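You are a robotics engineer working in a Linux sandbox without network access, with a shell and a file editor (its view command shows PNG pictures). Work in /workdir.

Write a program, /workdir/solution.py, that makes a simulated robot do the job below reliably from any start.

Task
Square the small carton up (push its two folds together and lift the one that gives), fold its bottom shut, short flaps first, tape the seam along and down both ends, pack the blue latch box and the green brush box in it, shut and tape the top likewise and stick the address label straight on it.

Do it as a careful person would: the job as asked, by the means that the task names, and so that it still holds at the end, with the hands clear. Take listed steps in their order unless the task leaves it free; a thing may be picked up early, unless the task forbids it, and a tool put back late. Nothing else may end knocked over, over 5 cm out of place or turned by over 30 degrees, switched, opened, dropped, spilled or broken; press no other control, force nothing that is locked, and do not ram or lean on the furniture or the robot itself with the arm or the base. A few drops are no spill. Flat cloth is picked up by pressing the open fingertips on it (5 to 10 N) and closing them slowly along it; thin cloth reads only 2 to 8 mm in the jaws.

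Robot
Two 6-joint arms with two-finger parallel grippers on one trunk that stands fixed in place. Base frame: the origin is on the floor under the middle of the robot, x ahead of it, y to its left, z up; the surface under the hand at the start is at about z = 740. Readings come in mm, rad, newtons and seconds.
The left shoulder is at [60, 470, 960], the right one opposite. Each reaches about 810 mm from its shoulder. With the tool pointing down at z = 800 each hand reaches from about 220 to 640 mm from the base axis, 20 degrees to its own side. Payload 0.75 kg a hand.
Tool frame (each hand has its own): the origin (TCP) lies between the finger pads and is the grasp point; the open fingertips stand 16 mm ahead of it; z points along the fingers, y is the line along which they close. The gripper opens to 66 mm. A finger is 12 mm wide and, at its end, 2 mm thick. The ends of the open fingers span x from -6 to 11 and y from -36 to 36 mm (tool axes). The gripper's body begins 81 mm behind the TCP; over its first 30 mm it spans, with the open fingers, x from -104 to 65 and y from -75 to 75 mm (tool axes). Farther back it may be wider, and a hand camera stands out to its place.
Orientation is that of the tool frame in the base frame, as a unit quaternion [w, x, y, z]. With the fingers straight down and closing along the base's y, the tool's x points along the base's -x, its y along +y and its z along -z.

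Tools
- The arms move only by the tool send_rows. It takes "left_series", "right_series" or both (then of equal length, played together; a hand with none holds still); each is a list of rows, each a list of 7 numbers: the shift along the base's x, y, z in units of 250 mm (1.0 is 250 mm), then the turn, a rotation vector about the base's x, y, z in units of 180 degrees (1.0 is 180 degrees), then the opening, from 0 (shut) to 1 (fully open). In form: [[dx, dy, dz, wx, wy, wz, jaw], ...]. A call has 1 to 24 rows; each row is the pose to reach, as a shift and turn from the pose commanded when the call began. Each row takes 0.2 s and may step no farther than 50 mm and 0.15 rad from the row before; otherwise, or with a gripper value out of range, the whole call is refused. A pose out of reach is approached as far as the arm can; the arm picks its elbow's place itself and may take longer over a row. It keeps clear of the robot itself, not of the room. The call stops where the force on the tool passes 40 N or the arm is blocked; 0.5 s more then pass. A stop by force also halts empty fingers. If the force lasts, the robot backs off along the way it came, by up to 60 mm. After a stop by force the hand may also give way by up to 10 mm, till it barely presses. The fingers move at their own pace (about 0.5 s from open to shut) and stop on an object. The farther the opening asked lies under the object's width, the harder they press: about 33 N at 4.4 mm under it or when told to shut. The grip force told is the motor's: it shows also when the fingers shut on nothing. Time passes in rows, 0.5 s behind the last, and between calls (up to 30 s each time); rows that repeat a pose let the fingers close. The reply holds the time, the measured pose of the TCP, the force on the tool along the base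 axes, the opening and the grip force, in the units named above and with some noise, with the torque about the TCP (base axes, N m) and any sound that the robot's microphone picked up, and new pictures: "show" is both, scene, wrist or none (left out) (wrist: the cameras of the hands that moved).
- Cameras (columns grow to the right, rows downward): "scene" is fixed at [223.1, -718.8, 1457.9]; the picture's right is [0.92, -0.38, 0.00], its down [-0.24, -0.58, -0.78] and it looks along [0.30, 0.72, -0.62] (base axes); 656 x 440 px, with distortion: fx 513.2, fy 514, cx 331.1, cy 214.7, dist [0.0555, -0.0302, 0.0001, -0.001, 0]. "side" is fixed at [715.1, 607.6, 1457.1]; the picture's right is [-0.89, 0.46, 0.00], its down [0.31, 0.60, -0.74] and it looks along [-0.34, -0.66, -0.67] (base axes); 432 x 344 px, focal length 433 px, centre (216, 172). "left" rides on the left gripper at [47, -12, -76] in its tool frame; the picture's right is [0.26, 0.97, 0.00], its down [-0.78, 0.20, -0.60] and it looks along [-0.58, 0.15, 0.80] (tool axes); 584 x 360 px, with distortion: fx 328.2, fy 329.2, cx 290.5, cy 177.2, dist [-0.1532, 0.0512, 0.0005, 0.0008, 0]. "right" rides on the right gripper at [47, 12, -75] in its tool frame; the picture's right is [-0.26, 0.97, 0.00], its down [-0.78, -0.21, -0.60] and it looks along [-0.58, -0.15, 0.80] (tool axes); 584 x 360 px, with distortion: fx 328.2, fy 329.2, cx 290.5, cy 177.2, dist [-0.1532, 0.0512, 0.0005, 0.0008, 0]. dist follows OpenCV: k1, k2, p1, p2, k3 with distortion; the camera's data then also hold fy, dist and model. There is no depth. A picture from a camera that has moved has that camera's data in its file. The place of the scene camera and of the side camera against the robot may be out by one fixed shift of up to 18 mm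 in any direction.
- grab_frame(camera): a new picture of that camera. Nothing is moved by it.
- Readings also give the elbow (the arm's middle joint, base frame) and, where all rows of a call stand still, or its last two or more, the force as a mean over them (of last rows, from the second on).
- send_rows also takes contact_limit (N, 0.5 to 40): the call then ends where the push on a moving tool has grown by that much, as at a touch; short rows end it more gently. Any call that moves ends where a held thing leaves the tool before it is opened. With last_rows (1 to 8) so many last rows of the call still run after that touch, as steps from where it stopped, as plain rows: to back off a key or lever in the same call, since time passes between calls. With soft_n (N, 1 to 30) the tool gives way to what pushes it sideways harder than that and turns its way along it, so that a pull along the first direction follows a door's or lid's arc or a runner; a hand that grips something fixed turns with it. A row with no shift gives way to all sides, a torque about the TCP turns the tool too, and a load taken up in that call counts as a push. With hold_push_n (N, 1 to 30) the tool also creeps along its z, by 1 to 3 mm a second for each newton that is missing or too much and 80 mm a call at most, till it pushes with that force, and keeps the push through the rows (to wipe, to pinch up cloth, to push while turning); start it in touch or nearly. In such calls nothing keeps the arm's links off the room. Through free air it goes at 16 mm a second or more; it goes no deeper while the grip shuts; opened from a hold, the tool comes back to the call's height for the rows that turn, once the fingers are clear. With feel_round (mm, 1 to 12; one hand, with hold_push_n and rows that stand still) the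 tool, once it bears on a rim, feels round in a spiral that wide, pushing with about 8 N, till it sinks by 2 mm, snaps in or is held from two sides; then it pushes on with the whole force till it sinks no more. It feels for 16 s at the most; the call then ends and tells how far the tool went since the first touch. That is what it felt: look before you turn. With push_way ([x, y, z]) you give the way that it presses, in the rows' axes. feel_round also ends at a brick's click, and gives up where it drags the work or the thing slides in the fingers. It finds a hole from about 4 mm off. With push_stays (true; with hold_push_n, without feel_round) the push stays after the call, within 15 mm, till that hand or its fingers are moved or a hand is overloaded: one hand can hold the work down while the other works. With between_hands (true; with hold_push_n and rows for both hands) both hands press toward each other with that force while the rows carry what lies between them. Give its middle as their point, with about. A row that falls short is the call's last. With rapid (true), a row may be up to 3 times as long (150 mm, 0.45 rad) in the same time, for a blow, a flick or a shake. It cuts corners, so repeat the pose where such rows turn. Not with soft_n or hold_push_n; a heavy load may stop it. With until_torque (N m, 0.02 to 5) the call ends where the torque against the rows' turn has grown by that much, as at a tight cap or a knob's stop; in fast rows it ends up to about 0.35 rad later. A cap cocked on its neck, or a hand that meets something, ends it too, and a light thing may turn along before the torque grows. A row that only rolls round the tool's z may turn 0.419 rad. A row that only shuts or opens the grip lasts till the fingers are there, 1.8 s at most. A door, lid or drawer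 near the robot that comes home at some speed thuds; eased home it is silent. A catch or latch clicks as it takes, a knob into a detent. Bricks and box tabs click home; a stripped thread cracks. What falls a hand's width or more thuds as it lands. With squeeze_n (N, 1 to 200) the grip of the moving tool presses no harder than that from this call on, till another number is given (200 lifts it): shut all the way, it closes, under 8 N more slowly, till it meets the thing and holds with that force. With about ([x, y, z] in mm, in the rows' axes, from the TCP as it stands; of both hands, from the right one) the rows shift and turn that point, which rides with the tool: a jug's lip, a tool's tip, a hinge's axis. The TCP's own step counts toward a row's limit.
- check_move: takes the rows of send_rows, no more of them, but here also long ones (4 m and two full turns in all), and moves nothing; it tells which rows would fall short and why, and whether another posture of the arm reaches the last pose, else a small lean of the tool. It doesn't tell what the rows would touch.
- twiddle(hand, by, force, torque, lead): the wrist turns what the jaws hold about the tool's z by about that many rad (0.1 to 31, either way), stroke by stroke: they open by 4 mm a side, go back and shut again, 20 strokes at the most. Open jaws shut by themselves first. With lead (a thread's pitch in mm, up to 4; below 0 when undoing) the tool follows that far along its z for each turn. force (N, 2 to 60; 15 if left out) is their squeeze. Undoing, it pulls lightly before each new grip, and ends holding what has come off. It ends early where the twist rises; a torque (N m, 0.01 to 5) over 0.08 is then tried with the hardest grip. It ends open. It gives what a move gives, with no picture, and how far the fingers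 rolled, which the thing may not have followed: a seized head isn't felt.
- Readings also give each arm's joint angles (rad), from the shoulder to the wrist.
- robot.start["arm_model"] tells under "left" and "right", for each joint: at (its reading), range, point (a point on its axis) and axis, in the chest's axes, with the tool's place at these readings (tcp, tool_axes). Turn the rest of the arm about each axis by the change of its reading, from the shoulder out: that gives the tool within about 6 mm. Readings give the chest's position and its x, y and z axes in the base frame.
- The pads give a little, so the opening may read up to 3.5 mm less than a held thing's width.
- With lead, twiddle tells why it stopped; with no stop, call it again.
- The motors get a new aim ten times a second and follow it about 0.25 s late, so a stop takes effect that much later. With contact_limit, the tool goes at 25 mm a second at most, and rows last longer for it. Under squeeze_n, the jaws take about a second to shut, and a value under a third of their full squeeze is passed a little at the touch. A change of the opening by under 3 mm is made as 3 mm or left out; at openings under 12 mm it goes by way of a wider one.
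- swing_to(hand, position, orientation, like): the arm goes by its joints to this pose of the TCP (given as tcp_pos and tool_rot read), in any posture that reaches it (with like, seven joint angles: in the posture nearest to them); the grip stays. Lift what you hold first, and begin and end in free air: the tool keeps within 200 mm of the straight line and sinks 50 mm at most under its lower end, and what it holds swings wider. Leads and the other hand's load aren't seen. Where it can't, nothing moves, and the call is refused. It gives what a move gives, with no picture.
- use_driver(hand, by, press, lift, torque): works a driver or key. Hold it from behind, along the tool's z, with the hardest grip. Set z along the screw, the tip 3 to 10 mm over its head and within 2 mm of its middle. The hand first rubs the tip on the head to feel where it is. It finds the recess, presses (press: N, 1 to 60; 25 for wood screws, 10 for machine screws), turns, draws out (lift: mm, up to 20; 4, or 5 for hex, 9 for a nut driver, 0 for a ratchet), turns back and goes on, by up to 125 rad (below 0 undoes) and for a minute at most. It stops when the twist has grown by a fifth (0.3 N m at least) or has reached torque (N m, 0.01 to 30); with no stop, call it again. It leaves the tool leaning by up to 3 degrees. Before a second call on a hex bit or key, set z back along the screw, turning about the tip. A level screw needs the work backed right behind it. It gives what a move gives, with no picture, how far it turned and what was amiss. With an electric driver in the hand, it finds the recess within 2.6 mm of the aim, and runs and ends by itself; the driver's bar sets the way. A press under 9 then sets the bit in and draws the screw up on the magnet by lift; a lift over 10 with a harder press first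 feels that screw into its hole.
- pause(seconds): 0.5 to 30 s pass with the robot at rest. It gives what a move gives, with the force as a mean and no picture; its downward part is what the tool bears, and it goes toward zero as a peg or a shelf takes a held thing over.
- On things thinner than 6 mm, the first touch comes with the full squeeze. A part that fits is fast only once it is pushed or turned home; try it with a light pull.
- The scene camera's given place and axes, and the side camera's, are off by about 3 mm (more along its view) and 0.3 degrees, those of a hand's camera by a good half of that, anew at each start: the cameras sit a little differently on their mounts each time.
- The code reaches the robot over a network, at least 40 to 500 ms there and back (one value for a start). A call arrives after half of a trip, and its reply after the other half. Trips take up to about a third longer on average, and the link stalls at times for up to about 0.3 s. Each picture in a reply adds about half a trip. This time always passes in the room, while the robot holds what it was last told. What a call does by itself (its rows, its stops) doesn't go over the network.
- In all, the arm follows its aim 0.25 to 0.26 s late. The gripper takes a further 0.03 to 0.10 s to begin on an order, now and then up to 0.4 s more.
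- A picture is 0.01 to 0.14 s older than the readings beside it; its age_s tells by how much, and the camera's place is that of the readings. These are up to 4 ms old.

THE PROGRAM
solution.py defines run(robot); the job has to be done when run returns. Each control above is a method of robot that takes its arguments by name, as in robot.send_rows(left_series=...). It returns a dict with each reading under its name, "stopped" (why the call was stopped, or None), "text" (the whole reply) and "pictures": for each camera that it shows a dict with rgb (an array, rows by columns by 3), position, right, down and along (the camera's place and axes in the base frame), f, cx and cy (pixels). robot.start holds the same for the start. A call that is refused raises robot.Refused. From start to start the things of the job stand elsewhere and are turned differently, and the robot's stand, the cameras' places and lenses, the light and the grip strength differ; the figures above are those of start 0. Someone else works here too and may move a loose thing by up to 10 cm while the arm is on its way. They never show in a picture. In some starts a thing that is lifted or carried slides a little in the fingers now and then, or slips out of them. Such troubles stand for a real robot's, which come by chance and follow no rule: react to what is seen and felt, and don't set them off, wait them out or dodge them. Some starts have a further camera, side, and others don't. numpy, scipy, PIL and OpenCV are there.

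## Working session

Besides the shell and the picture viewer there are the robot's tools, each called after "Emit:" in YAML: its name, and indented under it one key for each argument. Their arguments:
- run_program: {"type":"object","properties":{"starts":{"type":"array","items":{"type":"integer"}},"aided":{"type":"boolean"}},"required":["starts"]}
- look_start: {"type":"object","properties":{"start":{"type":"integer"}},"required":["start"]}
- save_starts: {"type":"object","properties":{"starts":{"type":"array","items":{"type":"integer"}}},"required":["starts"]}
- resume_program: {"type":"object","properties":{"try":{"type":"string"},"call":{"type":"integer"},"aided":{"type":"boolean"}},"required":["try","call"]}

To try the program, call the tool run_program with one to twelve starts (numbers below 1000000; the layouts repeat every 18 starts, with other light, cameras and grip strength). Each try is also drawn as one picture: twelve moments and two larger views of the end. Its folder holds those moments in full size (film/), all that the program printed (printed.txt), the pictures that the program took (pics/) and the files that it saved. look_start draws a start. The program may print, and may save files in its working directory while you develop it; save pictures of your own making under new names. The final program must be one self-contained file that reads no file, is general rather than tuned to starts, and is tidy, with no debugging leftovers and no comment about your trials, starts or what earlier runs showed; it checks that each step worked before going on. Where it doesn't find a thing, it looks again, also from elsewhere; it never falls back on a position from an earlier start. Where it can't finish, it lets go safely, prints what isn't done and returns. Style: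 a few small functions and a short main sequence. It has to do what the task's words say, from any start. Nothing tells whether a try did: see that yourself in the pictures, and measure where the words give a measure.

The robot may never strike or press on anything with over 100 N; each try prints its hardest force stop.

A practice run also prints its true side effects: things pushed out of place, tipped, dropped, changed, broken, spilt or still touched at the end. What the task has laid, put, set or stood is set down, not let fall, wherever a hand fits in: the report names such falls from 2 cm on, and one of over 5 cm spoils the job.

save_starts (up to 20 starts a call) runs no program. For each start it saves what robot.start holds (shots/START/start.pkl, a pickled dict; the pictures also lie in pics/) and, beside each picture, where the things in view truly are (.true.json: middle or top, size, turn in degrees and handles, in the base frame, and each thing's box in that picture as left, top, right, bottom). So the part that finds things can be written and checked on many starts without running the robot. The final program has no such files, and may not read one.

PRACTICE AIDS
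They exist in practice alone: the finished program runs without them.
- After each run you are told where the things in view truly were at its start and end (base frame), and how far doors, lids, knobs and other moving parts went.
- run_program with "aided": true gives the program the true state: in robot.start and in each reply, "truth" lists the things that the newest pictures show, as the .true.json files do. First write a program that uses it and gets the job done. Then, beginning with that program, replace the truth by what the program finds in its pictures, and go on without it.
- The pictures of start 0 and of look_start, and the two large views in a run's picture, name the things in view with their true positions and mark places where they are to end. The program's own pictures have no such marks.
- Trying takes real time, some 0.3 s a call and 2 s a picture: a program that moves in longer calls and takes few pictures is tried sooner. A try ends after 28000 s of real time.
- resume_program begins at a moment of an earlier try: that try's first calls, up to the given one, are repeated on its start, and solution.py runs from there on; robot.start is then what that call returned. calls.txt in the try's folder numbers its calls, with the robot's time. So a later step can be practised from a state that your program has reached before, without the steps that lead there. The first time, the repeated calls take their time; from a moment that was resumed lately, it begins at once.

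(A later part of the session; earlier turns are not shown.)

```bash
cd /workdir && cat src/a_motion.py
```

```text
"""Squares a flat carton up, shuts and tapes its bottom, packs it, shuts and tapes its top and labels it."""
import collections
import itertools
import math

import cv2
import numpy as np
from scipy.ndimage import map_coordinates
from scipy.optimize import least_squares
from scipy.spatial.transform import Rotation

# Lengths are in mm, forces in N; headings, leans and bends are in degrees, joint angles in rad.
X, Y, Z = np.eye(3)
TABLE = 740.
HANDS = ('left', 'right')
SIDE, OTHER = {'left': 1, 'right': -1}, {'left': 'right', 'right': 'left'}
SHOULDER = {'left': np.array([60., 470., 960.]), 'right': np.array([60., -470., 960.])}
UPPER, CRANK, FORE, HAND, TIP, SPAN = 300., 60., 300., 199.7, 16., 66.
LOW = np.array([-3.05, -1.81, 0.04, -3.05, -1.83, -3.05])
HIGH = np.array([3.05, 1.22, 3.10, 3.05, 2.19, 3.05])
LAG = np.radians([0.18, 1.2, 0.53, 0.13, 0.17, 0.2])          # friction: how far a moving joint trails its command
GIVE = np.radians([0.3, 0.26, 0.17, 0.7, 0.5, 3.3]) / 1000    # softness of the joints, per N mm


class Failed(Exception):
    """A step did not work."""


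class Lost(Failed):
    """A thing has slipped out of a hand."""


def check(holds, trouble):
    if not holds:
        raise Failed(trouble)


# ---------------------------------------------------------------- geometry

def vec(*v):
    return np.array(v, float)


def unit(v):
    return np.asarray(v, float) / np.linalg.norm(v)


def flat(heading):
    return vec(math.cos(math.radians(heading)), math.sin(math.radians(heading)), 0)


def bearing(v):
    return math.degrees(math.atan2(v[1], v[0]))


def nearest(heading, wanted, period=180):
    """The equivalent of a heading that lies nearest to the wanted one."""
    return (heading - wanted + period / 2) % period - period / 2 + wanted


def turn(w):
    return cv2.Rodrigues(np.asarray(w, float))[0]


def rot(axis, degrees):
    return turn(unit(axis) * math.radians(degrees))


def rotvec(R):
    return Rotation.from_matrix(R).as_rotvec()


def ry(a):
    return np.array([[math.cos(a), 0, math.sin(a)], [0, 1, 0], [-math.sin(a), 0, math.cos(a)]])


def rz(a):
    return np.array([[math.cos(a), -math.sin(a), 0], [math.sin(a), math.cos(a), 0], [0, 0, 1]])


def frame(z, y):
    """Axes with z along z and y as near to y as can be."""
    z = unit(z)
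    y = unit(y - z * np.dot(y, z))
    return np.column_stack([np.cross(y, z), y, z])


def tilt(heading, lean, roll=0):
    """The tool pointing down, its fingers leaned toward a heading, rolled about itself."""
    return rz(math.radians(heading)) @ ry(math.radians(180 - lean)) @ rz(math.radians(roll))


def tip(point, R, local=TIP * Z):
    """The tool pose that puts the fingertips, or another point of the tool, at a point."""
    return point - R @ local, R


def moved(pose, by):
    return pose[0] + by, pose[1]


def swung(pose, point, R):
    return point + R @ (pose[0] - point), R @ pose[1]


def leaning(toward, lean, y):
    """The tool pointing down with its body leaned toward a direction, closing along y."""
    c, s, _ = flat(lean)
    return frame(-c * Z - s * toward, y)


def blend(a, b, t):
    return a[0] + t * (b[0] - a[0]), turn(t * rotvec(b[1] @ a[1].T)) @ a[1]


def steps(a, b, mm, rad):
    longest = max(np.linalg.norm(b[0] - a[0]) / mm, np.linalg.norm(rotvec(b[1] @ a[1].T)) / rad)
    return max(1, math.ceil(longest - 1e-6))


def grid(*ranges):
    return np.array(list(itertools.product(*ranges)), float)


class Thing:
    """An upright block: its middle, the heading of its length, and half its length, width and height."""

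    def __init__(self, centre, heading, half=(0, 0, 0), kind=None, angles=()):
        self.centre, self.heading, self.half, self.kind, self.angles = vec(*centre), heading, vec(*half), kind, vec(*angles)
        self.along, self.across = flat(heading), flat(heading - 90)
        self.axes = np.array([self.along, self.across, Z])
        self.place = vec(*centre[:2], heading)

    def to(self, place):
        """The same thing at another x, y and heading."""
        return Thing((*place[:2], self.centre[2]), place[2], self.half, self.kind, self.angles)

    def at(self, along, across=0., up=0.):
        return self.centre + vec(along, across, up) @ self.axes

    def local(self, points):
        return (points - self.centre) @ self.axes.T

    def block(self, centre, half):
        return Thing(self.at(*centre), self.heading, half)

    def points(self, n=2):
        return self.centre + grid(*(np.linspace(-h, h, k) for h, k in zip(self.half, (n, n, 2)))) @ self.axes

    def distance(self, points):
        out = np.abs(self.local(points)) - self.half
        return (np.linalg.norm(np.maximum(out, 0), axis=-1) + np.minimum(out.max(axis=-1), 0)).min()


PLINTH = Thing((-130, 0, 730), 0, (300, 700, 100))
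BODY = np.vstack([grid((-25, 25), range(-75, 76, 25), (-81, -111)), grid((-104, -78, -52), (-25, 25), (-81, -125)),
                  grid((40, 65), (-32, 0, 32), (-66, -105)), grid((-32, 32), (-32, 32), (-150, -190, -230))])


def hull(pose, gap):
    """Points on the outside of a hand."""
    fingers = [(x, side * (gap / 2 + 2 + 26 * t), TIP - 97 * t)
               for t in (0, .2, .4, .7) for x in (-6 - 19 * t, 11 + 19 * t) for side in (1, -1)]
    return pose[0] + np.vstack([fingers, BODY]) @ pose[1].T


# ---------------------------------------------------------------- the arms

def forward(hand, q):
    s = -SIDE[hand]
    waist = rz(s * q[0])
    fore = waist @ ry(q[1] + q[2])
    R = fore @ rz(s * q[3]) @ ry(q[4]) @ rz(s * q[5])
    return SHOULDER[hand] + waist @ ry(q[1]) @ vec(CRANK, 0, UPPER) + FORE * fore[:, 2] + HAND * R[:, 2], R


def inverse(hand, pose, near=None):
    """Joint angles for a pose, nearest to near or else in the usual posture; beyond reach the arm is stretched."""
    (p, R), s = pose, -SIDE[hand]
    w = p - HAND * R[:, 2] - SHOULDER[hand]
    upper, crank = math.hypot(UPPER, CRANK), math.atan2(CRANK, UPPER)
    d = np.clip(np.linalg.norm(w), 100, upper + FORE - 1)
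    bend = math.acos((d * d - upper ** 2 - FORE ** 2) / (2 * upper * FORE))
    lift = math.atan2(math.hypot(w[0], w[1]), w[2]) - math.atan2(FORE * math.sin(bend), upper + FORE * math.cos(bend))
    q = [s * math.atan2(w[1], w[0]), lift - crank, bend + crank]
    M = (rz(s * q[0]) @ ry(q[1] + q[2])).T @ R
    options = [vec(*q, s * math.atan2(k * M[1, 2], k * M[0, 2]), k * math.acos(np.clip(M[2, 2], -1, 1)),
                   s * math.atan2(k * M[2, 1], -k * M[2, 0])) for k in (1, -1)]
    if near is None:
        return options[0]
    return min((o + 2 * math.pi * np.round((near - o) / (2 * math.pi)) for o in options), key=lambda o: np.abs(o - near).sum())


def ease(hand, pose):
    """How far, in about mm, a pose lies from the end of the arm's reach, its joints' limits and a straight wrist."""
    q = inverse(hand, pose)
    reach = np.linalg.norm(pose[0] - HAND * pose[1][:, 2] - SHOULDER[hand])
    return min(603 - reach, reach - 185, 150 * (q - LOW).min(), 150 * (HIGH - q).min(), 150 * (q[4] - 0.12))


def droop(hand, q):
    """How far the arm's weight turns its joints from where they are told to be."""
    p, R = forward(hand, q)
    return np.radians([0, 0.0027 * math.hypot(*(p - 100 * R[:, 2] - SHOULDER[hand])[:2]), 0.22, 0, 0, 0])


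def give(hand, q, force, local):
    """How far the joints must be told past their angles for a point of the tool to exert a force."""
    if not force.any():
        return np.zeros(6)
    places = [p + R @ local for p, R in (forward(hand, q + d) for d in np.vstack([np.zeros(6), 1e-5 * np.eye(6)]))]
    return GIVE * ((np.array(places[1:]) - places[0]) @ force) / 1e-5


def axes_of(picture):
    return np.column_stack([picture[k] for k in ('right', 'down', 'along')])


class Arm:
    """One arm: what it reads (q), how far that is off (offset), where it is to be (aim) and what it was told."""

    def __init__(self, hand, start):
        self.hand, self.offset, self.jaw = hand, np.zeros(6), 1.
        self.drop()
        self.read(start)
        self.settle()
        (p, R), picture = self.reading, start['pictures'][hand]
        self.told = self.told[0], frame(-Z, R[:, 1])
        self.lens, self.askew = (R.T @ (picture['position'] - p), R.T @ axes_of(picture)), np.zeros(6)

    def read(self, reply):
        w, x, y, z = reply[self.hand + '_tool_rot']
        self.reading = vec(*reply[self.hand + '_tcp_pos']), Rotation.from_quat([x, y, z, w]).as_matrix()
        self.q = inverse(self.hand, self.reading, np.delete(reply[self.hand + '_joint angles'], 2))
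        self.gap, self.force = reply[self.hand + '_finger_gap'], vec(*reply[self.hand + '_contact_force'])
        self.torque = 1000 * vec(*reply[self.hand + '_wrist_torque'])

    def drop(self):
        """The hand is empty: it pushes with its fingertips and has no load to bear or to keep clear of things."""
        self.point, self.weight, self.mass, self.load = TIP * Z, 0., np.zeros(3), np.zeros((0, 3))

    def settle(self):
        """After a stop, the robot counts from where the arm is."""
        self.told = forward(self.hand, self.q - droop(self.hand, self.q))
        self.aim, self.sag, self.push = self.q + self.offset, np.zeros(6), np.zeros(3)

    @property
    def pose(self):
        return forward(self.hand, self.q + self.offset)

    @property
    def goal(self):
        return forward(self.hand, self.aim)

    @property
    def miss(self):
        return self.pose[0] - self.goal[0]

    def where(self, local=TIP * Z):
        p, R = self.pose
        return p + R @ local

    def commands(self, joints, push):
        """Poses to command for a run of true joint angles, leading each joint by its friction and its load."""
        poses, play, last = [], np.zeros(6), self.aim
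        for q, force in zip(joints, np.linspace(self.push, push, len(joints) + 1)[1:]):
            play, last = np.clip(play + (q - last) / math.radians(0.15), -1, 1), q
            rest = q - self.offset + self.sag - droop(self.hand, q)
            rest += give(self.hand, q, force, self.point) + give(self.hand, q, self.weight * Z, self.mass)
            poses.append(forward(self.hand, rest + LAG * play))
        self.push = push
        return poses + [poses[-1], forward(self.hand, rest)]


class Body:
    """Both arms, moved by true poses among the things on the table."""

    def __init__(self, robot):
        self.robot, self.heard = robot, ''
        self.arm = {h: Arm(h, robot.start) for h in HANDS}
        self.left, self.right = self.arm['left'], self.arm['right']
        self.things, self.found = {'plinth': PLINTH}, {}

    def take(self, reply):
        self.heard += reply['text'].partition('heard')[2].partition('\n')[0]
        for arm in self.arm.values():
            arm.read(reply)
        return reply['stopped']

    def wait(self, seconds):
        self.take(self.robot.pause(seconds=seconds))

    def grip(self, hand, jaw):
        self.arm[hand].jaw = jaw
        if self.take(self.robot.send_rows(**{hand + '_series': [[0] * 6 + [jaw]] * 4})):
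            self.arm[hand].settle()
        return self.arm[hand].gap

    def take_up(self, hand, name):
        """A thing passes from among the obstacles into a hand."""
        p, R = self.arm[hand].goal
        self.arm[hand].load = (self.things.pop(name).points(3) - p) @ R

    def release(self, hand, jaw):
        self.arm[hand].drop()
        self.grip(hand, jaw)

    def play(self, joints, jaws=None, push=None):
        """Runs the arms through lists of joint angles, one a row. False if the robot stopped them."""
        arms = [self.arm[h] for h in joints]
        poses = {a: [a.told] + a.commands(joints[a.hand], (push or {}).get(a.hand, a.push)) for a in arms}
        rows = {a: [] for a in arms}
        for i in range(1, len(poses[arms[0]])):
            n = max(steps(p[i - 1], p[i], 48, 0.145) for p in poses.values())
            for a in arms:
                rows[a] += [blend(poses[a][i - 1], poses[a][i], k / n) for k in range(1, n + 1)]
        count = len(rows[arms[0]])
        opening = {a: np.interp(range(count), [-1, count - 3], [a.jaw, (jaws or {}).get(a.hand, a.jaw)]) for a in arms}
        for chunk in np.array_split(np.arange(count), math.ceil(count / 24)):
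            series = {a.hand + '_series': [[*(rows[a][i][0] - a.told[0]) / 250, *rotvec(rows[a][i][1] @ a.told[1].T) / math.pi,
                                            opening[a][i]] for i in chunk] for a in arms}
            stopped = self.take(self.robot.send_rows(**{k: np.array(v).tolist() for k, v in series.items()}))
            for a in arms:
                a.told, a.jaw = rows[a][chunk[-1]], float(opening[a][chunk[-1]])
                if stopped:
                    a.settle()
            for a in arms:
                if len(a.load) and f'({a.hand} hand): the held thing left' in (stopped or ''):
                    raise Lost(f'the {a.hand} hand has lost what it held')
            if stopped:
                return False
        for a in arms:
            a.aim = joints[a.hand][-1]
        return True

    def move(self, ways, speed=30, jaws=None, push=None):
        """Takes each hand straight from pose to pose of its list, both in step; speed is in mm a row."""
        ways = {h: [self.arm[h].goal] + (w if isinstance(w, list) else [w]) for h, w in ways.items()}
        joints = {h: [self.arm[h].aim] for h in ways}
        for i in range(1, min(map(len, ways.values()))):
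            n = max(steps(w[i - 1], w[i], speed, min(0.12, speed / 120)) for w in ways.values())
            for h, w in ways.items():
                for k in range(1, n + 1):
                    joints[h].append(np.clip(inverse(h, blend(w[i - 1], w[i], k / n), joints[h][-1]), LOW, HIGH))
        return self.play({h: q[1:] for h, q in joints.items()}, jaws, push)

    def shift(self, by, speed=20, jaws=None, push=None):
        return self.move({h: moved(self.arm[h].goal, d) for h, d in by.items()}, speed, jaws, push)

    def clearance(self, points, ignore=()):
        return min(thing.distance(points) for name, thing in self.things.items() if name not in ignore)

    def room(self, hand, pose, gap=SPAN, ignore=()):
        """The least margin, in mm, of a hand at a pose: to its arm's limits, to the table and to the things."""
        points = hull(pose, gap)
        return min(ease(hand, pose), points[16:, 2].min() - TABLE + 10, self.clearance(points, ignore))

    def route(self, hand, pose):
        """Joint angles from where the arm is to a pose, going over the things as low as is safe."""
        def points(q):
            p, R = forward(hand, q)
            return np.vstack([hull((p, R), SPAN), p + self.arm[hand].load @ R.T])

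        def lifted(q, level):
            return inverse(hand, moved(forward(hand, q), max(0, level - points(q)[:, 2].min()) * Z), q)

        def margin(path):
            return min(min(self.clearance(p), p[:, 2].min() - TABLE) for p in map(points, path))

        ends, paths = [self.arm[hand].aim, np.clip(inverse(hand, pose), LOW, HIGH)], []
        for level in (0, 850, 900, 950, 1000, 1040, 1080):
            stops = [ends[0], lifted(ends[0], level), lifted(ends[1], level), ends[1]]
            paths.append([ends[0]] + [q for a, b in zip(stops, stops[1:])
                                      for q in np.linspace(a, b, math.ceil(np.abs(b - a).max() / 0.11 - 1e-3) + 1)[1:]])
            if margin(paths[-1]) > min(25, margin(ends) - 2):
                return paths[-1]
        return max(paths, key=margin)

    def travel(self, goals, jaws=None):
        """Takes hands through free air to poses, by their joints."""
        for _ in range(3):
            paths = {h: np.array(self.route(h, pose)) for h, pose in goals.items()}
            times = np.linspace(0, 1, max(3, *map(len, paths.values())))[1:]
            joints = {h: np.column_stack([np.interp(times, np.linspace(0, 1, len(p)), q) for q in p.T]) for h, p in paths.items()}
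            if self.play(joints, jaws, {h: np.zeros(3) for h in goals}):
                astray = [self.arm[h] for h in goals if np.abs(self.arm[h].q + self.arm[h].offset - self.arm[h].aim).max() > 0.12]
                if not astray:
                    return
                for arm in astray:
                    arm.settle()
        raise Failed('an arm does not get where it is sent')

    def trim(self, *hands, within=1.5):
        """In free air: brings the hands onto their goals, and learns how far they sag."""
        for _ in range(4):
            off = [self.arm[h] for h in hands if np.linalg.norm(self.arm[h].miss) > within]
            if not off:
                return
            aims = {arm.hand: [arm.aim] for arm in off}
            for arm in off:
                arm.sag = np.clip(arm.sag + 0.7 * (arm.aim - arm.q - arm.offset), -0.03, 0.03)
                arm.aim = arm.q + arm.offset
            self.play(aims)

    def home(self, *hands):
        self.travel({h: tip(vec(310, 370 * SIDE[h], 1000), tilt(-25 * SIDE[h], 10)) for h in hands}, {h: 1 for h in hands})
```

```bash
cd /workdir && cat src/e_job.py
```

```text
# ---------------------------------------------------------------- the boxes

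def carry_box(b, kind, place):
    """Takes a box with the left hand and sets it down; place tells where and from how high, given the box and the lean."""
    arm = b.left
    box = approach(b, 'left', b.found[kind.name], lambda box: box_pose(*plan_grip(b, box), 60))
    box, lean = plan_grip(b, box)
    spot, height = place(box, lean)
    b.move({'left': box_pose(box, lean)}, 12)
    check(abs(b.grip('left', 0) + 1.5 - 2 * box.half[1]) < 4, f'the {kind.name} is not in the fingers')
    b.take_up('left', kind.name)
    try:
        b.shift({'left': 60 * Z}, 15)
        b.travel({'left': box_pose(spot, lean, height)})
        b.move({'left': box_pose(spot, lean, 0.6 * height)})
        b.trim('left')
        b.move({'left': box_pose(spot, lean, 12)}, 15)
        b.move({'left': box_pose(spot, lean, -1)}, 5)
        check(arm.gap > 2 * box.half[1] - 6 and arm.miss[2] < 8, f'the {kind.name} has not got to its place')
    finally:
        note(b, box.to((*arm.pose[0][:2], bearing(arm.pose[1][:, 1]) + 90)))
    b.release('left', (arm.gap + 9) / SPAN)
    b.move({'left': box_pose(spot, lean, height)}, 20, {'left': 1})


def make_room(b):
    """Chooses where to work, and moves the boxes out of the way."""
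    b.work, b.packing = plan_work(b)
    carton = b.found[CARTON]
    squaring, _ = plan_squaring(b, carton)
    poses = [*squaring_poses(squaring), *working_poses(b.work, 'left'), *packing_poses(b.packing)]
    traffic = np.vstack([hull(pose, gap) for _, pose, gap in poses]
                        + [swept(squaring), bounds(carton).points(12), footprint(b.work), footprint(b.packing)])
    traffic = traffic[traffic[:, 2] < 830]
    for kind in sorted(SEATS, key=lambda kind: -b.found[kind.name].centre[1]):
        if min(parking_margins(b, *plan_grip(b, b.found[kind.name]), traffic)) < 12:
            carry_box(b, kind, lambda box, lean: (plan_parking(b, box, lean, traffic), 70))
    b.home('left')


def pack(b, kind):
    """Puts a box into the carton, and looks that it is there."""
    b.home('right')
    carton = b.found[CARTON]
    if carton.distance(b.found[kind.name].centre) > -30:
        carry_box(b, kind, lambda box, lean: (seat(carton, kind), 180))
    box = b.found[kind.name]
    inside, _ = agreement([snap(b, 'left')], kind.colours, solids_of(box) + 6 * Z)
    check(inside > 0.3, f'the {kind.name} is not to be seen in the carton')
    del b.things[kind.name]


# ---------------------------------------------------------------- squaring the carton up

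def drag(b):
    """Slides the flat carton under the right fingertips to where both hands can work on it."""
    for _ in range(4):
        carton = locate(b, ['right'], b.found[CARTON])
        goal, margin = plan_squaring(b, carton)
        if min(squaring_margins(b, carton)) > margin - 9:
            return carton
        R, lag = tilt(bearing(carton.centre - SHOULDER['right']), 0), 9 * unit(goal.centre - carton.centre)
        b.travel({'right': tip(carton.at(75, 0, 50), R)})
        b.move({'right': tip(carton.at(75, 0, 9), R)}, 8, push={'right': -9 * Z})
        b.move({'right': tip(goal.at(75, 0, 9) + lag, R)}, 8)
        b.shift({'right': 40 * Z}, 10, push={'right': 0 * Z})
        note(b, goal)
    raise Failed('the carton does not slide to where the hands can square it up')


def keep_level(b, level):
    for _ in range(3):
        off = level - b.right.where(FOLD_FINGER)[2]
        if abs(off) > 0.7:
            b.shift({'right': 0.9 * off * Z}, 5)


def raise_fold(b, carton, higher):
    """Pushes the two folds together and lifts the one that gives, until the walls stand. False if it does not give."""
    def both(angle, out=0., up=0., left=0.):
        return {'left': stop_pose(carton, out, left), 'right': fold_pose(carton, angle, out, up)}

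    def pushing(force, down=4):
        return {'left': force * carton.along - down * Z, 'right': -force * carton.along}

    start = carton.angles[0] if carton.angles[0] > 8 else 2
    b.travel(both(start, 14, 70, 80), {'left': 0, 'right': 1})
    b.move(both(start, 12, 8, 15))
    b.trim(*HANDS)
    if start == 2:
        b.move(both(0, 12, -BOARD), 5, push={'left': -4 * Z, 'right': -12 * Z})
        level = b.right.where(FOLD_FINGER)[2] + 8.7 + higher
        b.move(both(2, 6, level - TABLE - 8.7), 5, push=pushing(0))
        keep_level(b, level)
        b.shift({h: 6 * SIDE[h] * carton.along for h in HANDS}, 4, push=pushing(8))
        keep_level(b, level)
        b.shift({h: 0 * Z for h in HANDS}, push=pushing(20))
        keep_level(b, level)
        b.move(both(13), 4)
    for angle in range(30, 91, 15):
        if angle > start:
            b.move(both(angle, 0, -4), 8, push=pushing(6))
        if angle == 45 and np.linalg.norm(b.right.where(FOLD_FINGER) - b.left.where()) > 362:
            b.move(both(2, 2, 0), 8, push=pushing(4))
            b.move(both(2, 20, 30, 30), push=pushing(0, 0))
            return False
    return True


def bend_walls(b, carton, start, bend):
    """Takes the walls past square with a finger on the top, so that they spring back to square."""
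    b.move({'right': bend_pose(carton, start)}, 8, push={'right': 0 * Z})
    if b.left.jaw < 0.5:
        b.shift({'left': 40 * Z - 30 * carton.along}, push={'left': 0 * Z})
        note(b, bent(carton, start))
        b.home('left')
    b.move({'right': [bend_pose(carton, angle) for angle in np.linspace(start, bend, 7)[1:]]}, 8)
    b.move({'right': [bend_pose(carton, bend + t * (90 - bend), 7 + 13 * t) for t in (0.1, 0.3, 0.5, 0.75, 1)]}, 6)
    b.shift({'right': 45 * Z})


def square_up(b):
    carton = b.found[CARTON]
    carton = drag(b) if carton.angles[0] < 8 else locate(b, ['right'], carton)
    past = {1: 47, -1: 40}
    for higher in (0, 2, -2, 4, -3.5, 1, 0):
        angle = carton.angles[0]
        if abs(angle - 90) < 3.5:
            return
        way = 1 if angle < 90 else -1
        if angle > 72:
            b.travel({'right': bend_pose(carton, angle, 40)}, {'right': 1})
        elif raise_fold(b, carton, higher):
            angle = 90
        else:
            b.home('left')
            carton = locate(b, ['right'], carton)
            continue
        bend_walls(b, carton, angle, 90 + way * past[way])
        carton = locate(b, ['right'], bent(carton, 90))
        past[way] = np.clip(past[way] + way * (90 - carton.angles[0]), 30, 62)
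    raise Failed('the carton does not stay square')


def stand_up(b):
    """Takes the lying carton by a bottom flap and stands it on its top flaps."""
    carton = b.found[CARTON]
    if carton.kind is LYING:
        b.travel({'right': pinch_pose(carton, 100, 22)}, {'right': 1})
        b.trim('right')
        b.move({'right': [pinch_pose(carton, 30, 22), pinch_pose(carton)]}, 15)
        check(1 < b.grip('right', 0) < 6, 'the flap is not in the fingers')
        b.take_up('right', CARTON)
        lifted = moved(pinch_pose(carton), 50 * Z)
        high = vec(max(380, lifted[0][0] - 40), -160, 1035)
        b.move({'right': [lifted] + [(high, rot(-carton.along, pitch) @ lifted[1]) for pitch in (45, 90)]
                + [hang_pose(b.work, up) for up in (110, 20)]}, 15)
        b.trim('right')
        b.move({'right': hang_pose(b.work, -1)}, 6)
        b.release('right', 0.6)
        note(b, bent(b.work, 90, 0, 0, 0, 0))
        b.shift({'right': 120 * Z})
    locate(b, HANDS, b.found[CARTON])


# ---------------------------------------------------------------- the flaps

def splay(b, place):
    """Pinches both long flaps, carries the carton to a place by them and bends them outward, out of the way."""
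    def both(carton, *way):
        return {h: [splay_pose(carton, h, *p) for p in way] for h in HANDS}

    carton = b.found[CARTON]
    b.travel({h: splay_pose(carton, h, 0, 52) for h in HANDS}, {h: 0.9 for h in HANDS})
    b.trim(*HANDS)
    b.move(both(carton, (0, 0)), 15)
    b.move(both(carton, (0, 0), (0, 0), (0, 0)), jaws={h: 0 for h in HANDS})
    check(all(1 < arm.gap < 6 for arm in b.arm.values()), 'the long flaps are not in the fingers')
    b.move(both(carton, (0, 8)), 12)
    b.move(both(place, (0, 8), (0, 0)), 12)
    note(b, made(carton.kind, place.place, [90, -40, 0, -40, 0]))
    b.move(both(place, *((bend, 0) for bend in (15, 30, 45, 60, SPLAY))), 12)
    b.wait(1)
    b.move(both(place, (60, 0), (42, 0)), 12)
    b.move(both(place, (42, 0), (42, 0)), jaws={h: 0.5 for h in HANDS})
    b.move(both(place, (42, 50), (15, 90)))
    carton = locate(b, HANDS, b.found[CARTON])
    check(max(carton.angles[[1, 3]]) < -22, 'the long flaps do not stay out')


def crease(b, place):
    """Slides the carton to a place and creases each short flap by squeezing it against its wall, so that it stays in."""
    def way(hand, points, gap=SPAN):
        return [crease_pose(place, hand, *p, gap) for p in points]

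    carton = b.found[CARTON]
    b.travel({'left': hold_pose(carton, 60)}, {'left': 1})
    b.trim('left')
    b.move({'left': hold_pose(carton)}, 20)
    check(1 < b.grip('left', 0) < 6, 'the short flap is not in the fingers')
    b.move({'left': hold_pose(place)}, 8)
    note(b, carton.to(place.place))
    b.travel({'right': crease_pose(place, 'right', -22, 95)}, {'right': 1})
    for hand in ('right', 'left'):
        if hand == 'left':
            b.grip(hand, 1)
            b.move({hand: [hold_pose(place, 50), crease_pose(place, hand, -22, 95)]})
        b.move({hand: way(hand, [(-22, 55)])}, 20)
        b.move({hand: way(hand, [(0, 55), (25, 48), (42, 28), (46, 0), (42, -25), (36, -38)])}, 10)
        check(b.arm[hand].miss[2] < 15 and b.grip(hand, 17 / SPAN) < 26, 'a short flap does not fold in')
        b.wait(1)
    b.move({h: way(h, [(33, -38)], 60) for h in HANDS}, jaws={h: 60 / SPAN for h in HANDS})
    b.move({h: way(h, [(38, -25), (42, 10), (10, 95)], 60) for h in HANDS}, 15)


def fold_long_flaps(b):
    def both(*way):
        return {h: [push_pose(carton, h, *p) for p in way] for h in HANDS}

    carton = locate(b, HANDS, bent(b.found[CARTON], 90, -40, 92, -40, 92))
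    b.travel({h: moved(push_pose(carton, h, -65, 70), 90 * Z + 30 * SIDE[h] * carton.across) for h in HANDS}, {h: 0 for h in HANDS})
    b.trim(*HANDS)
    b.move(both((-68, 95), (-62, 60)), 20)
    b.move(both(*((bend, 55) for bend in range(-45, 46, 15))), 12)
    b.move(both(*((bend, 50) for bend in (60, 75, 90, 100))), 10)
    b.wait(1)
    b.move(both((60, 50), (35, 55), (10, 120)), 15)
    carton = locate(b, HANDS, bent(carton, 90, 52, 92, 52, 92))
    check(min(carton.angles[[1, 3]]) > 25, 'the long flaps do not fold in')


def shut(b):
    """Folds the short flaps in, then the long ones."""
    work = b.work if b.found[CARTON].kind is INVERTED else upright(b.work)
    crease(b, work)
    fold_long_flaps(b)


# ---------------------------------------------------------------- the tape

def gun_way(gun, carton):
    """From above where the gun lies to beside the carton's end: the roller is dipped, swung round and set upright."""
    start, end = rest_pose(gun, 280), tape_pose(carton, -175, -30, 88)
    dipped, yaw = rot(-gun.across, 45) @ start[1], (carton.heading + 90 - gun.heading) % 360
    over = (end[0] + 30 * Z - start[0]) * (0.7, 0.7, 1)
    return [rest_pose(gun, 170)] + [(start[0] + t * over, rot(Z, t * yaw) @ dipped) for t in (0, .25, .5, .75, 1)] + [end]


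def take_gun(b):
    arm, gun = b.right, approach(b, 'right', b.found[GUN.name], lambda gun: rest_pose(gun, 90))
    b.move({'right': rest_pose(gun, 40)}, 25)
    b.trim('right')
    b.move({'right': rest_pose(gun)}, 10)
    check(17 < b.grip('right', 0) < 27, 'the tape gun is not in the fingers')
    b.take_up('right', GUN.name)
    arm.weight, arm.mass, arm.point = GUN_WEIGHT, (GUN_MASS - GRIP[0]) @ GRIP[1], -GRIP[0] @ GRIP[1]
    b.move({'right': rest_pose(gun, 60)}, 8)
    b.move({'right': gun_way(gun, b.found[CARTON])}, 16)


def put_gun_back(b, carton):
    gun = b.found[GUN.name]
    along = carton.local(b.right.where(b.right.point))[0]
    b.move({'right': [tape_pose(carton, along, 60, 70), tape_pose(carton, -175, 60, 88)]}, 25, push={'right': 0 * Z})
    b.move({'right': gun_way(gun, carton)[-2::-1] + [rest_pose(gun, 40)]}, 20)
    b.trim('right')
    b.right.weight = 0
    b.move({'right': rest_pose(gun)}, 5)
    b.release('right', 1)
    b.move({'right': rest_pose(note(b, gun), 110)}, 20)


def roll(b, carton, way, along=0., down=0., speed=4):
    """Takes the gun's roller through (along, up, pitch), pushing so; gives how far along and up it has got."""
    arm, force = b.right, along * carton.along - down * Z
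    b.move({'right': [tape_pose(carton, *p, force) for p in way]}, speed, push={'right': force})
    p, R = arm.pose
    axle = R @ GRIP[1][2]
    return carton.local(p + turn(GUN_FLEX * (arm.torque @ axle) * axle) @ R @ arm.point)[::2] - (0, TOP)


def hold_down(b, pose, jaw):
    b.move({'left': moved(pose, 15 * Z)}, 10)
    b.move({'left': pose}, 5, {'left': jaw}, {'left': -16 * Z})
    check(abs(b.left.miss[2]) < 7, 'the long flaps do not lie flat')


def start_tape(b, carton):
    """Sticks the tape's end on the right-hand wall, and draws it up and onto the seam."""
    for force in (6, 9, 12):
        roll(b, carton, [(-150, -55, 110)], speed=15)
        b.trim('right')
        roll(b, carton, [(-123, -55, 110)], force)
        b.wait(1)
        b.heard = ''
        roll(b, carton, [(-123, -8, 110)], force)
        if 'rip' in b.heard:
            break
        roll(b, carton, [(-150, -8, 110)])
    check('rip' in b.heard, 'the tape does not stick')
    roll(b, carton, [(-122, 8, 105), (-114, 16, 100), (-95, 16, 98)], 2)
    roll(b, carton, [(-85, 12, 98)], 2, 8)
    roll(b, carton, [(-50, 12, 100)], 2, 8, 5)


def finish_tape(b, carton):
    """Draws the tape along the seam, feels for the edge, goes down the wall and tips the gun until it cuts."""
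    roll(b, carton, [(30, 12, 92)], 0, 8, 10)
    roll(b, carton, [(75, 12, 50)], 0, 7, 10)
    _, top = roll(b, carton, [(100, 12, 30)], 0, 3.5, 6)
    for along in range(108, 150, 6):
        if roll(b, carton, [(along, 12, 30)], 0, 3.5)[1] < top - 9:
            break
    roll(b, carton, [(along + 2, top - 30, 30)], -2, 1)
    along, _ = roll(b, carton, [(along, top - 32, 30)], -7)
    along, up = roll(b, carton, [(along, top - 57, 30)], -7, 0, 5)
    up, b.heard = 2 * (top - 57) - up, ''
    for pitch in (45, 52, 58, 64, 70, 76, 82):
        roll(b, carton, [(along, up, pitch)], -3, 0, 6)
        if 'snap' in b.heard:
            break
    roll(b, carton, [(along + 8, up - 8, pitch)], speed=3)
    roll(b, carton, [(along + 30, up - 5, pitch)], speed=10)
    check('snap' in b.heard, 'the tape is not cut')


def tape(b):
    """Tapes the seam along and down both ends, while the left hand holds the flaps down."""
    b.home('left')
    take_gun(b)
    carton = b.found[CARTON]
    b.travel({'left': roof_pose(carton, 85)}, {'left': 1})
    b.trim('left')
    hold_down(b, roof_pose(carton), 0.5)
    carton = note(b, bent(carton, 90, 90, 90, 90, 90))
    start_tape(b, carton)
    b.shift({'left': 25 * Z}, 10, push={'left': 0 * Z})
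    b.shift({'left': 30 * Z + 50 * carton.along + 40 * carton.across}, 25)
    b.travel({'left': side_pose(carton, 50, 30)}, {'left': 0})
    hold_down(b, side_pose(carton), 0)
    finish_tape(b, carton)
    b.shift({'left': 25 * Z}, 10, push={'left': 0 * Z})
    b.shift({'left': 60 * Z + 130 * carton.across + 30 * carton.along}, 30, {'left': 1})
    put_gun_back(b, carton)
    carton = locate(b, HANDS, carton)
    check(min(carton.angles[[1, 3]]) > 80, 'the tape does not hold the flaps shut')


# ---------------------------------------------------------------- turning the carton over

def turn_over(b):
    """Clamps the carton between two opposite edges, turns it onto its bottom and carries it to where it is packed."""
    def both(*way):
        return {h: [clamp_pose(carton, h, *p) for p in way] for h in HANDS}

    def pressing(force, yaw=0):
        return {h: -SIDE[h] * force * flat(carton.heading - diagonal + yaw) for h in HANDS}

    carton, diagonal = b.found[CARTON], bearing((LONG / 2 + BOARD, WIDE / 2 + BOARD))
    if carton.kind is INVERTED:
        b.travel({h: clamp_pose(carton, h, 940, 0, 45, 60) for h in HANDS}, {h: 1 for h in HANDS})
        b.move(both((844, 0, 30, 45)), 20)
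        b.trim(*HANDS)
        b.move(both((844, 0, 30, 2)), 6, push=pressing(14))
        b.move(both((870, 0, 30, 2)), 8)
        b.move(both((955, 0, 10), (955, 90, 0)), 11)
        b.move(both((955, 180, -10), (835, 180, -35, 2, -10)), 11, push=pressing(14, -10))
        b.move(both((812, 180, -35, 2, -10)), 5)
        b.move(both((814, 180, -35, 12, -10)), 6, push=pressing(0))
        b.move(both((816, 180, -35, 50, -10), (960, 180, -55, 60, -10)))
        carton = made(UPRIGHT, carton.place - (0, 0, 2 * diagonal + 10), [90, 0, 0, 0, 0])
    carton = locate(b, HANDS, carton)
    b.home('left')
    b.travel({'right': carry_pose(carton, 70)}, {'right': 0.8})
    b.move({'right': carry_pose(carton)}, 15)
    check(1 < b.grip('right', 0) < 6, 'the flap is not in the fingers')
    way = [carry_pose(carton.to(place), 12) for place in np.linspace(carton.place, b.packing.place, 4)]
    b.move({'right': way + [carry_pose(b.packing)]}, 15)
    b.grip('right', 0.6)
    b.shift({'right': 70 * Z})
    locate(b, HANDS, carton.to(b.packing.place))


# ---------------------------------------------------------------- the label

def peel_label(b):
    """Pinches the label's free end and peels it off the feeder; gives the hand that has it."""
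    hand, pitch = plan_label(b, b.found[LABEL.name])
    b.home(*HANDS)
    label = approach(b, hand, b.found[LABEL.name], lambda label: peel_pose(label, pitch, -45, 60), 0.7)
    b.move({hand: peel_pose(label, pitch, -30, 0)}, 15)
    b.trim(hand)
    b.move({hand: peel_pose(label, pitch, 0, -3)}, 10)
    b.move({hand: peel_pose(label, pitch, 0, 7)}, 3, {hand: 0.15})
    b.grip(hand, 0)
    b.take_up(hand, LABEL.name)
    b.move({hand: peel_pose(label, pitch, 10, 40)}, 5)
    b.move({hand: peel_pose(label, pitch, 20, 130)}, 8)
    return hand


def stick_label(b):
    """Lays the label lengthwise on a top flap, free end first, and dabs it down with the other hand."""
    def dab(along):
        b.move({other: dab_pose(carton, hand, along, 10)}, 15, push={other: 0 * Z})
        b.move({other: dab_pose(carton, hand, along)}, 4, push={other: -6 * Z})

    carton, hand = b.found[CARTON], peel_label(b)
    other = OTHER[hand]
    b.travel({hand: lay_pose(carton, hand, 40, 120)})
    b.move({hand: lay_pose(carton, hand, 25, 65)}, 12)
    b.trim(hand)
    b.move({hand: [lay_pose(carton, hand, *p) for p in ((25, 50), (32, 35), (37, 20), (39, 7))]}, 5)
    b.travel({other: dab_pose(carton, hand, -35, 70)}, {other: 0})
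    for along in (-40, -15):
        dab(along)
        b.shift({other: 10 * Z}, push={other: 0 * Z})
    dab(0)
    b.move({hand: lay_pose(carton, hand, 39, 9)}, 5)
    b.release(hand, 0.15)
    b.move({hand: [lay_pose(carton, hand, 50, 9), lay_pose(carton, hand, 75, 12)]}, 4)
    b.move({hand: lay_pose(carton, hand, 150, 60)}, 20)
    b.home(hand)
    for along in (25, 48):
        b.shift({other: 10 * Z}, push={other: 0 * Z})
        dab(along)
    b.shift({other: 60 * Z}, 15, push={other: 0 * Z})
    b.home(other)


# ---------------------------------------------------------------- the job

def let_go(b):
    """Sets down what the hands hold and takes them clear."""
    for hand, arm in b.arm.items():
        b.release(hand, min(1, (arm.gap + 12) / SPAN))
    b.shift({h: 80 * Z for h in HANDS}, push={h: 0 * Z for h in HANDS})
    b.home(*HANDS)


JOB = (('find the things', survey),
       ('make room', make_room),
       ('square the carton up', square_up),
       ('stand it on its head', stand_up),
       ('open the bottom out', lambda b: splay(b, b.work)),
       ('fold the bottom shut', shut),
       ('tape the bottom', tape),
       ('turn the carton over', turn_over),
       ('open the top out', lambda b: splay(b, b.packing)),
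       ('pack the green box', lambda b: pack(b, GREEN)),
       ('pack the blue box', lambda b: pack(b, BLUE)),
       ('fold the top shut', shut),
       ('tape the top', tape),
       ('stick the label on', stick_label))
```

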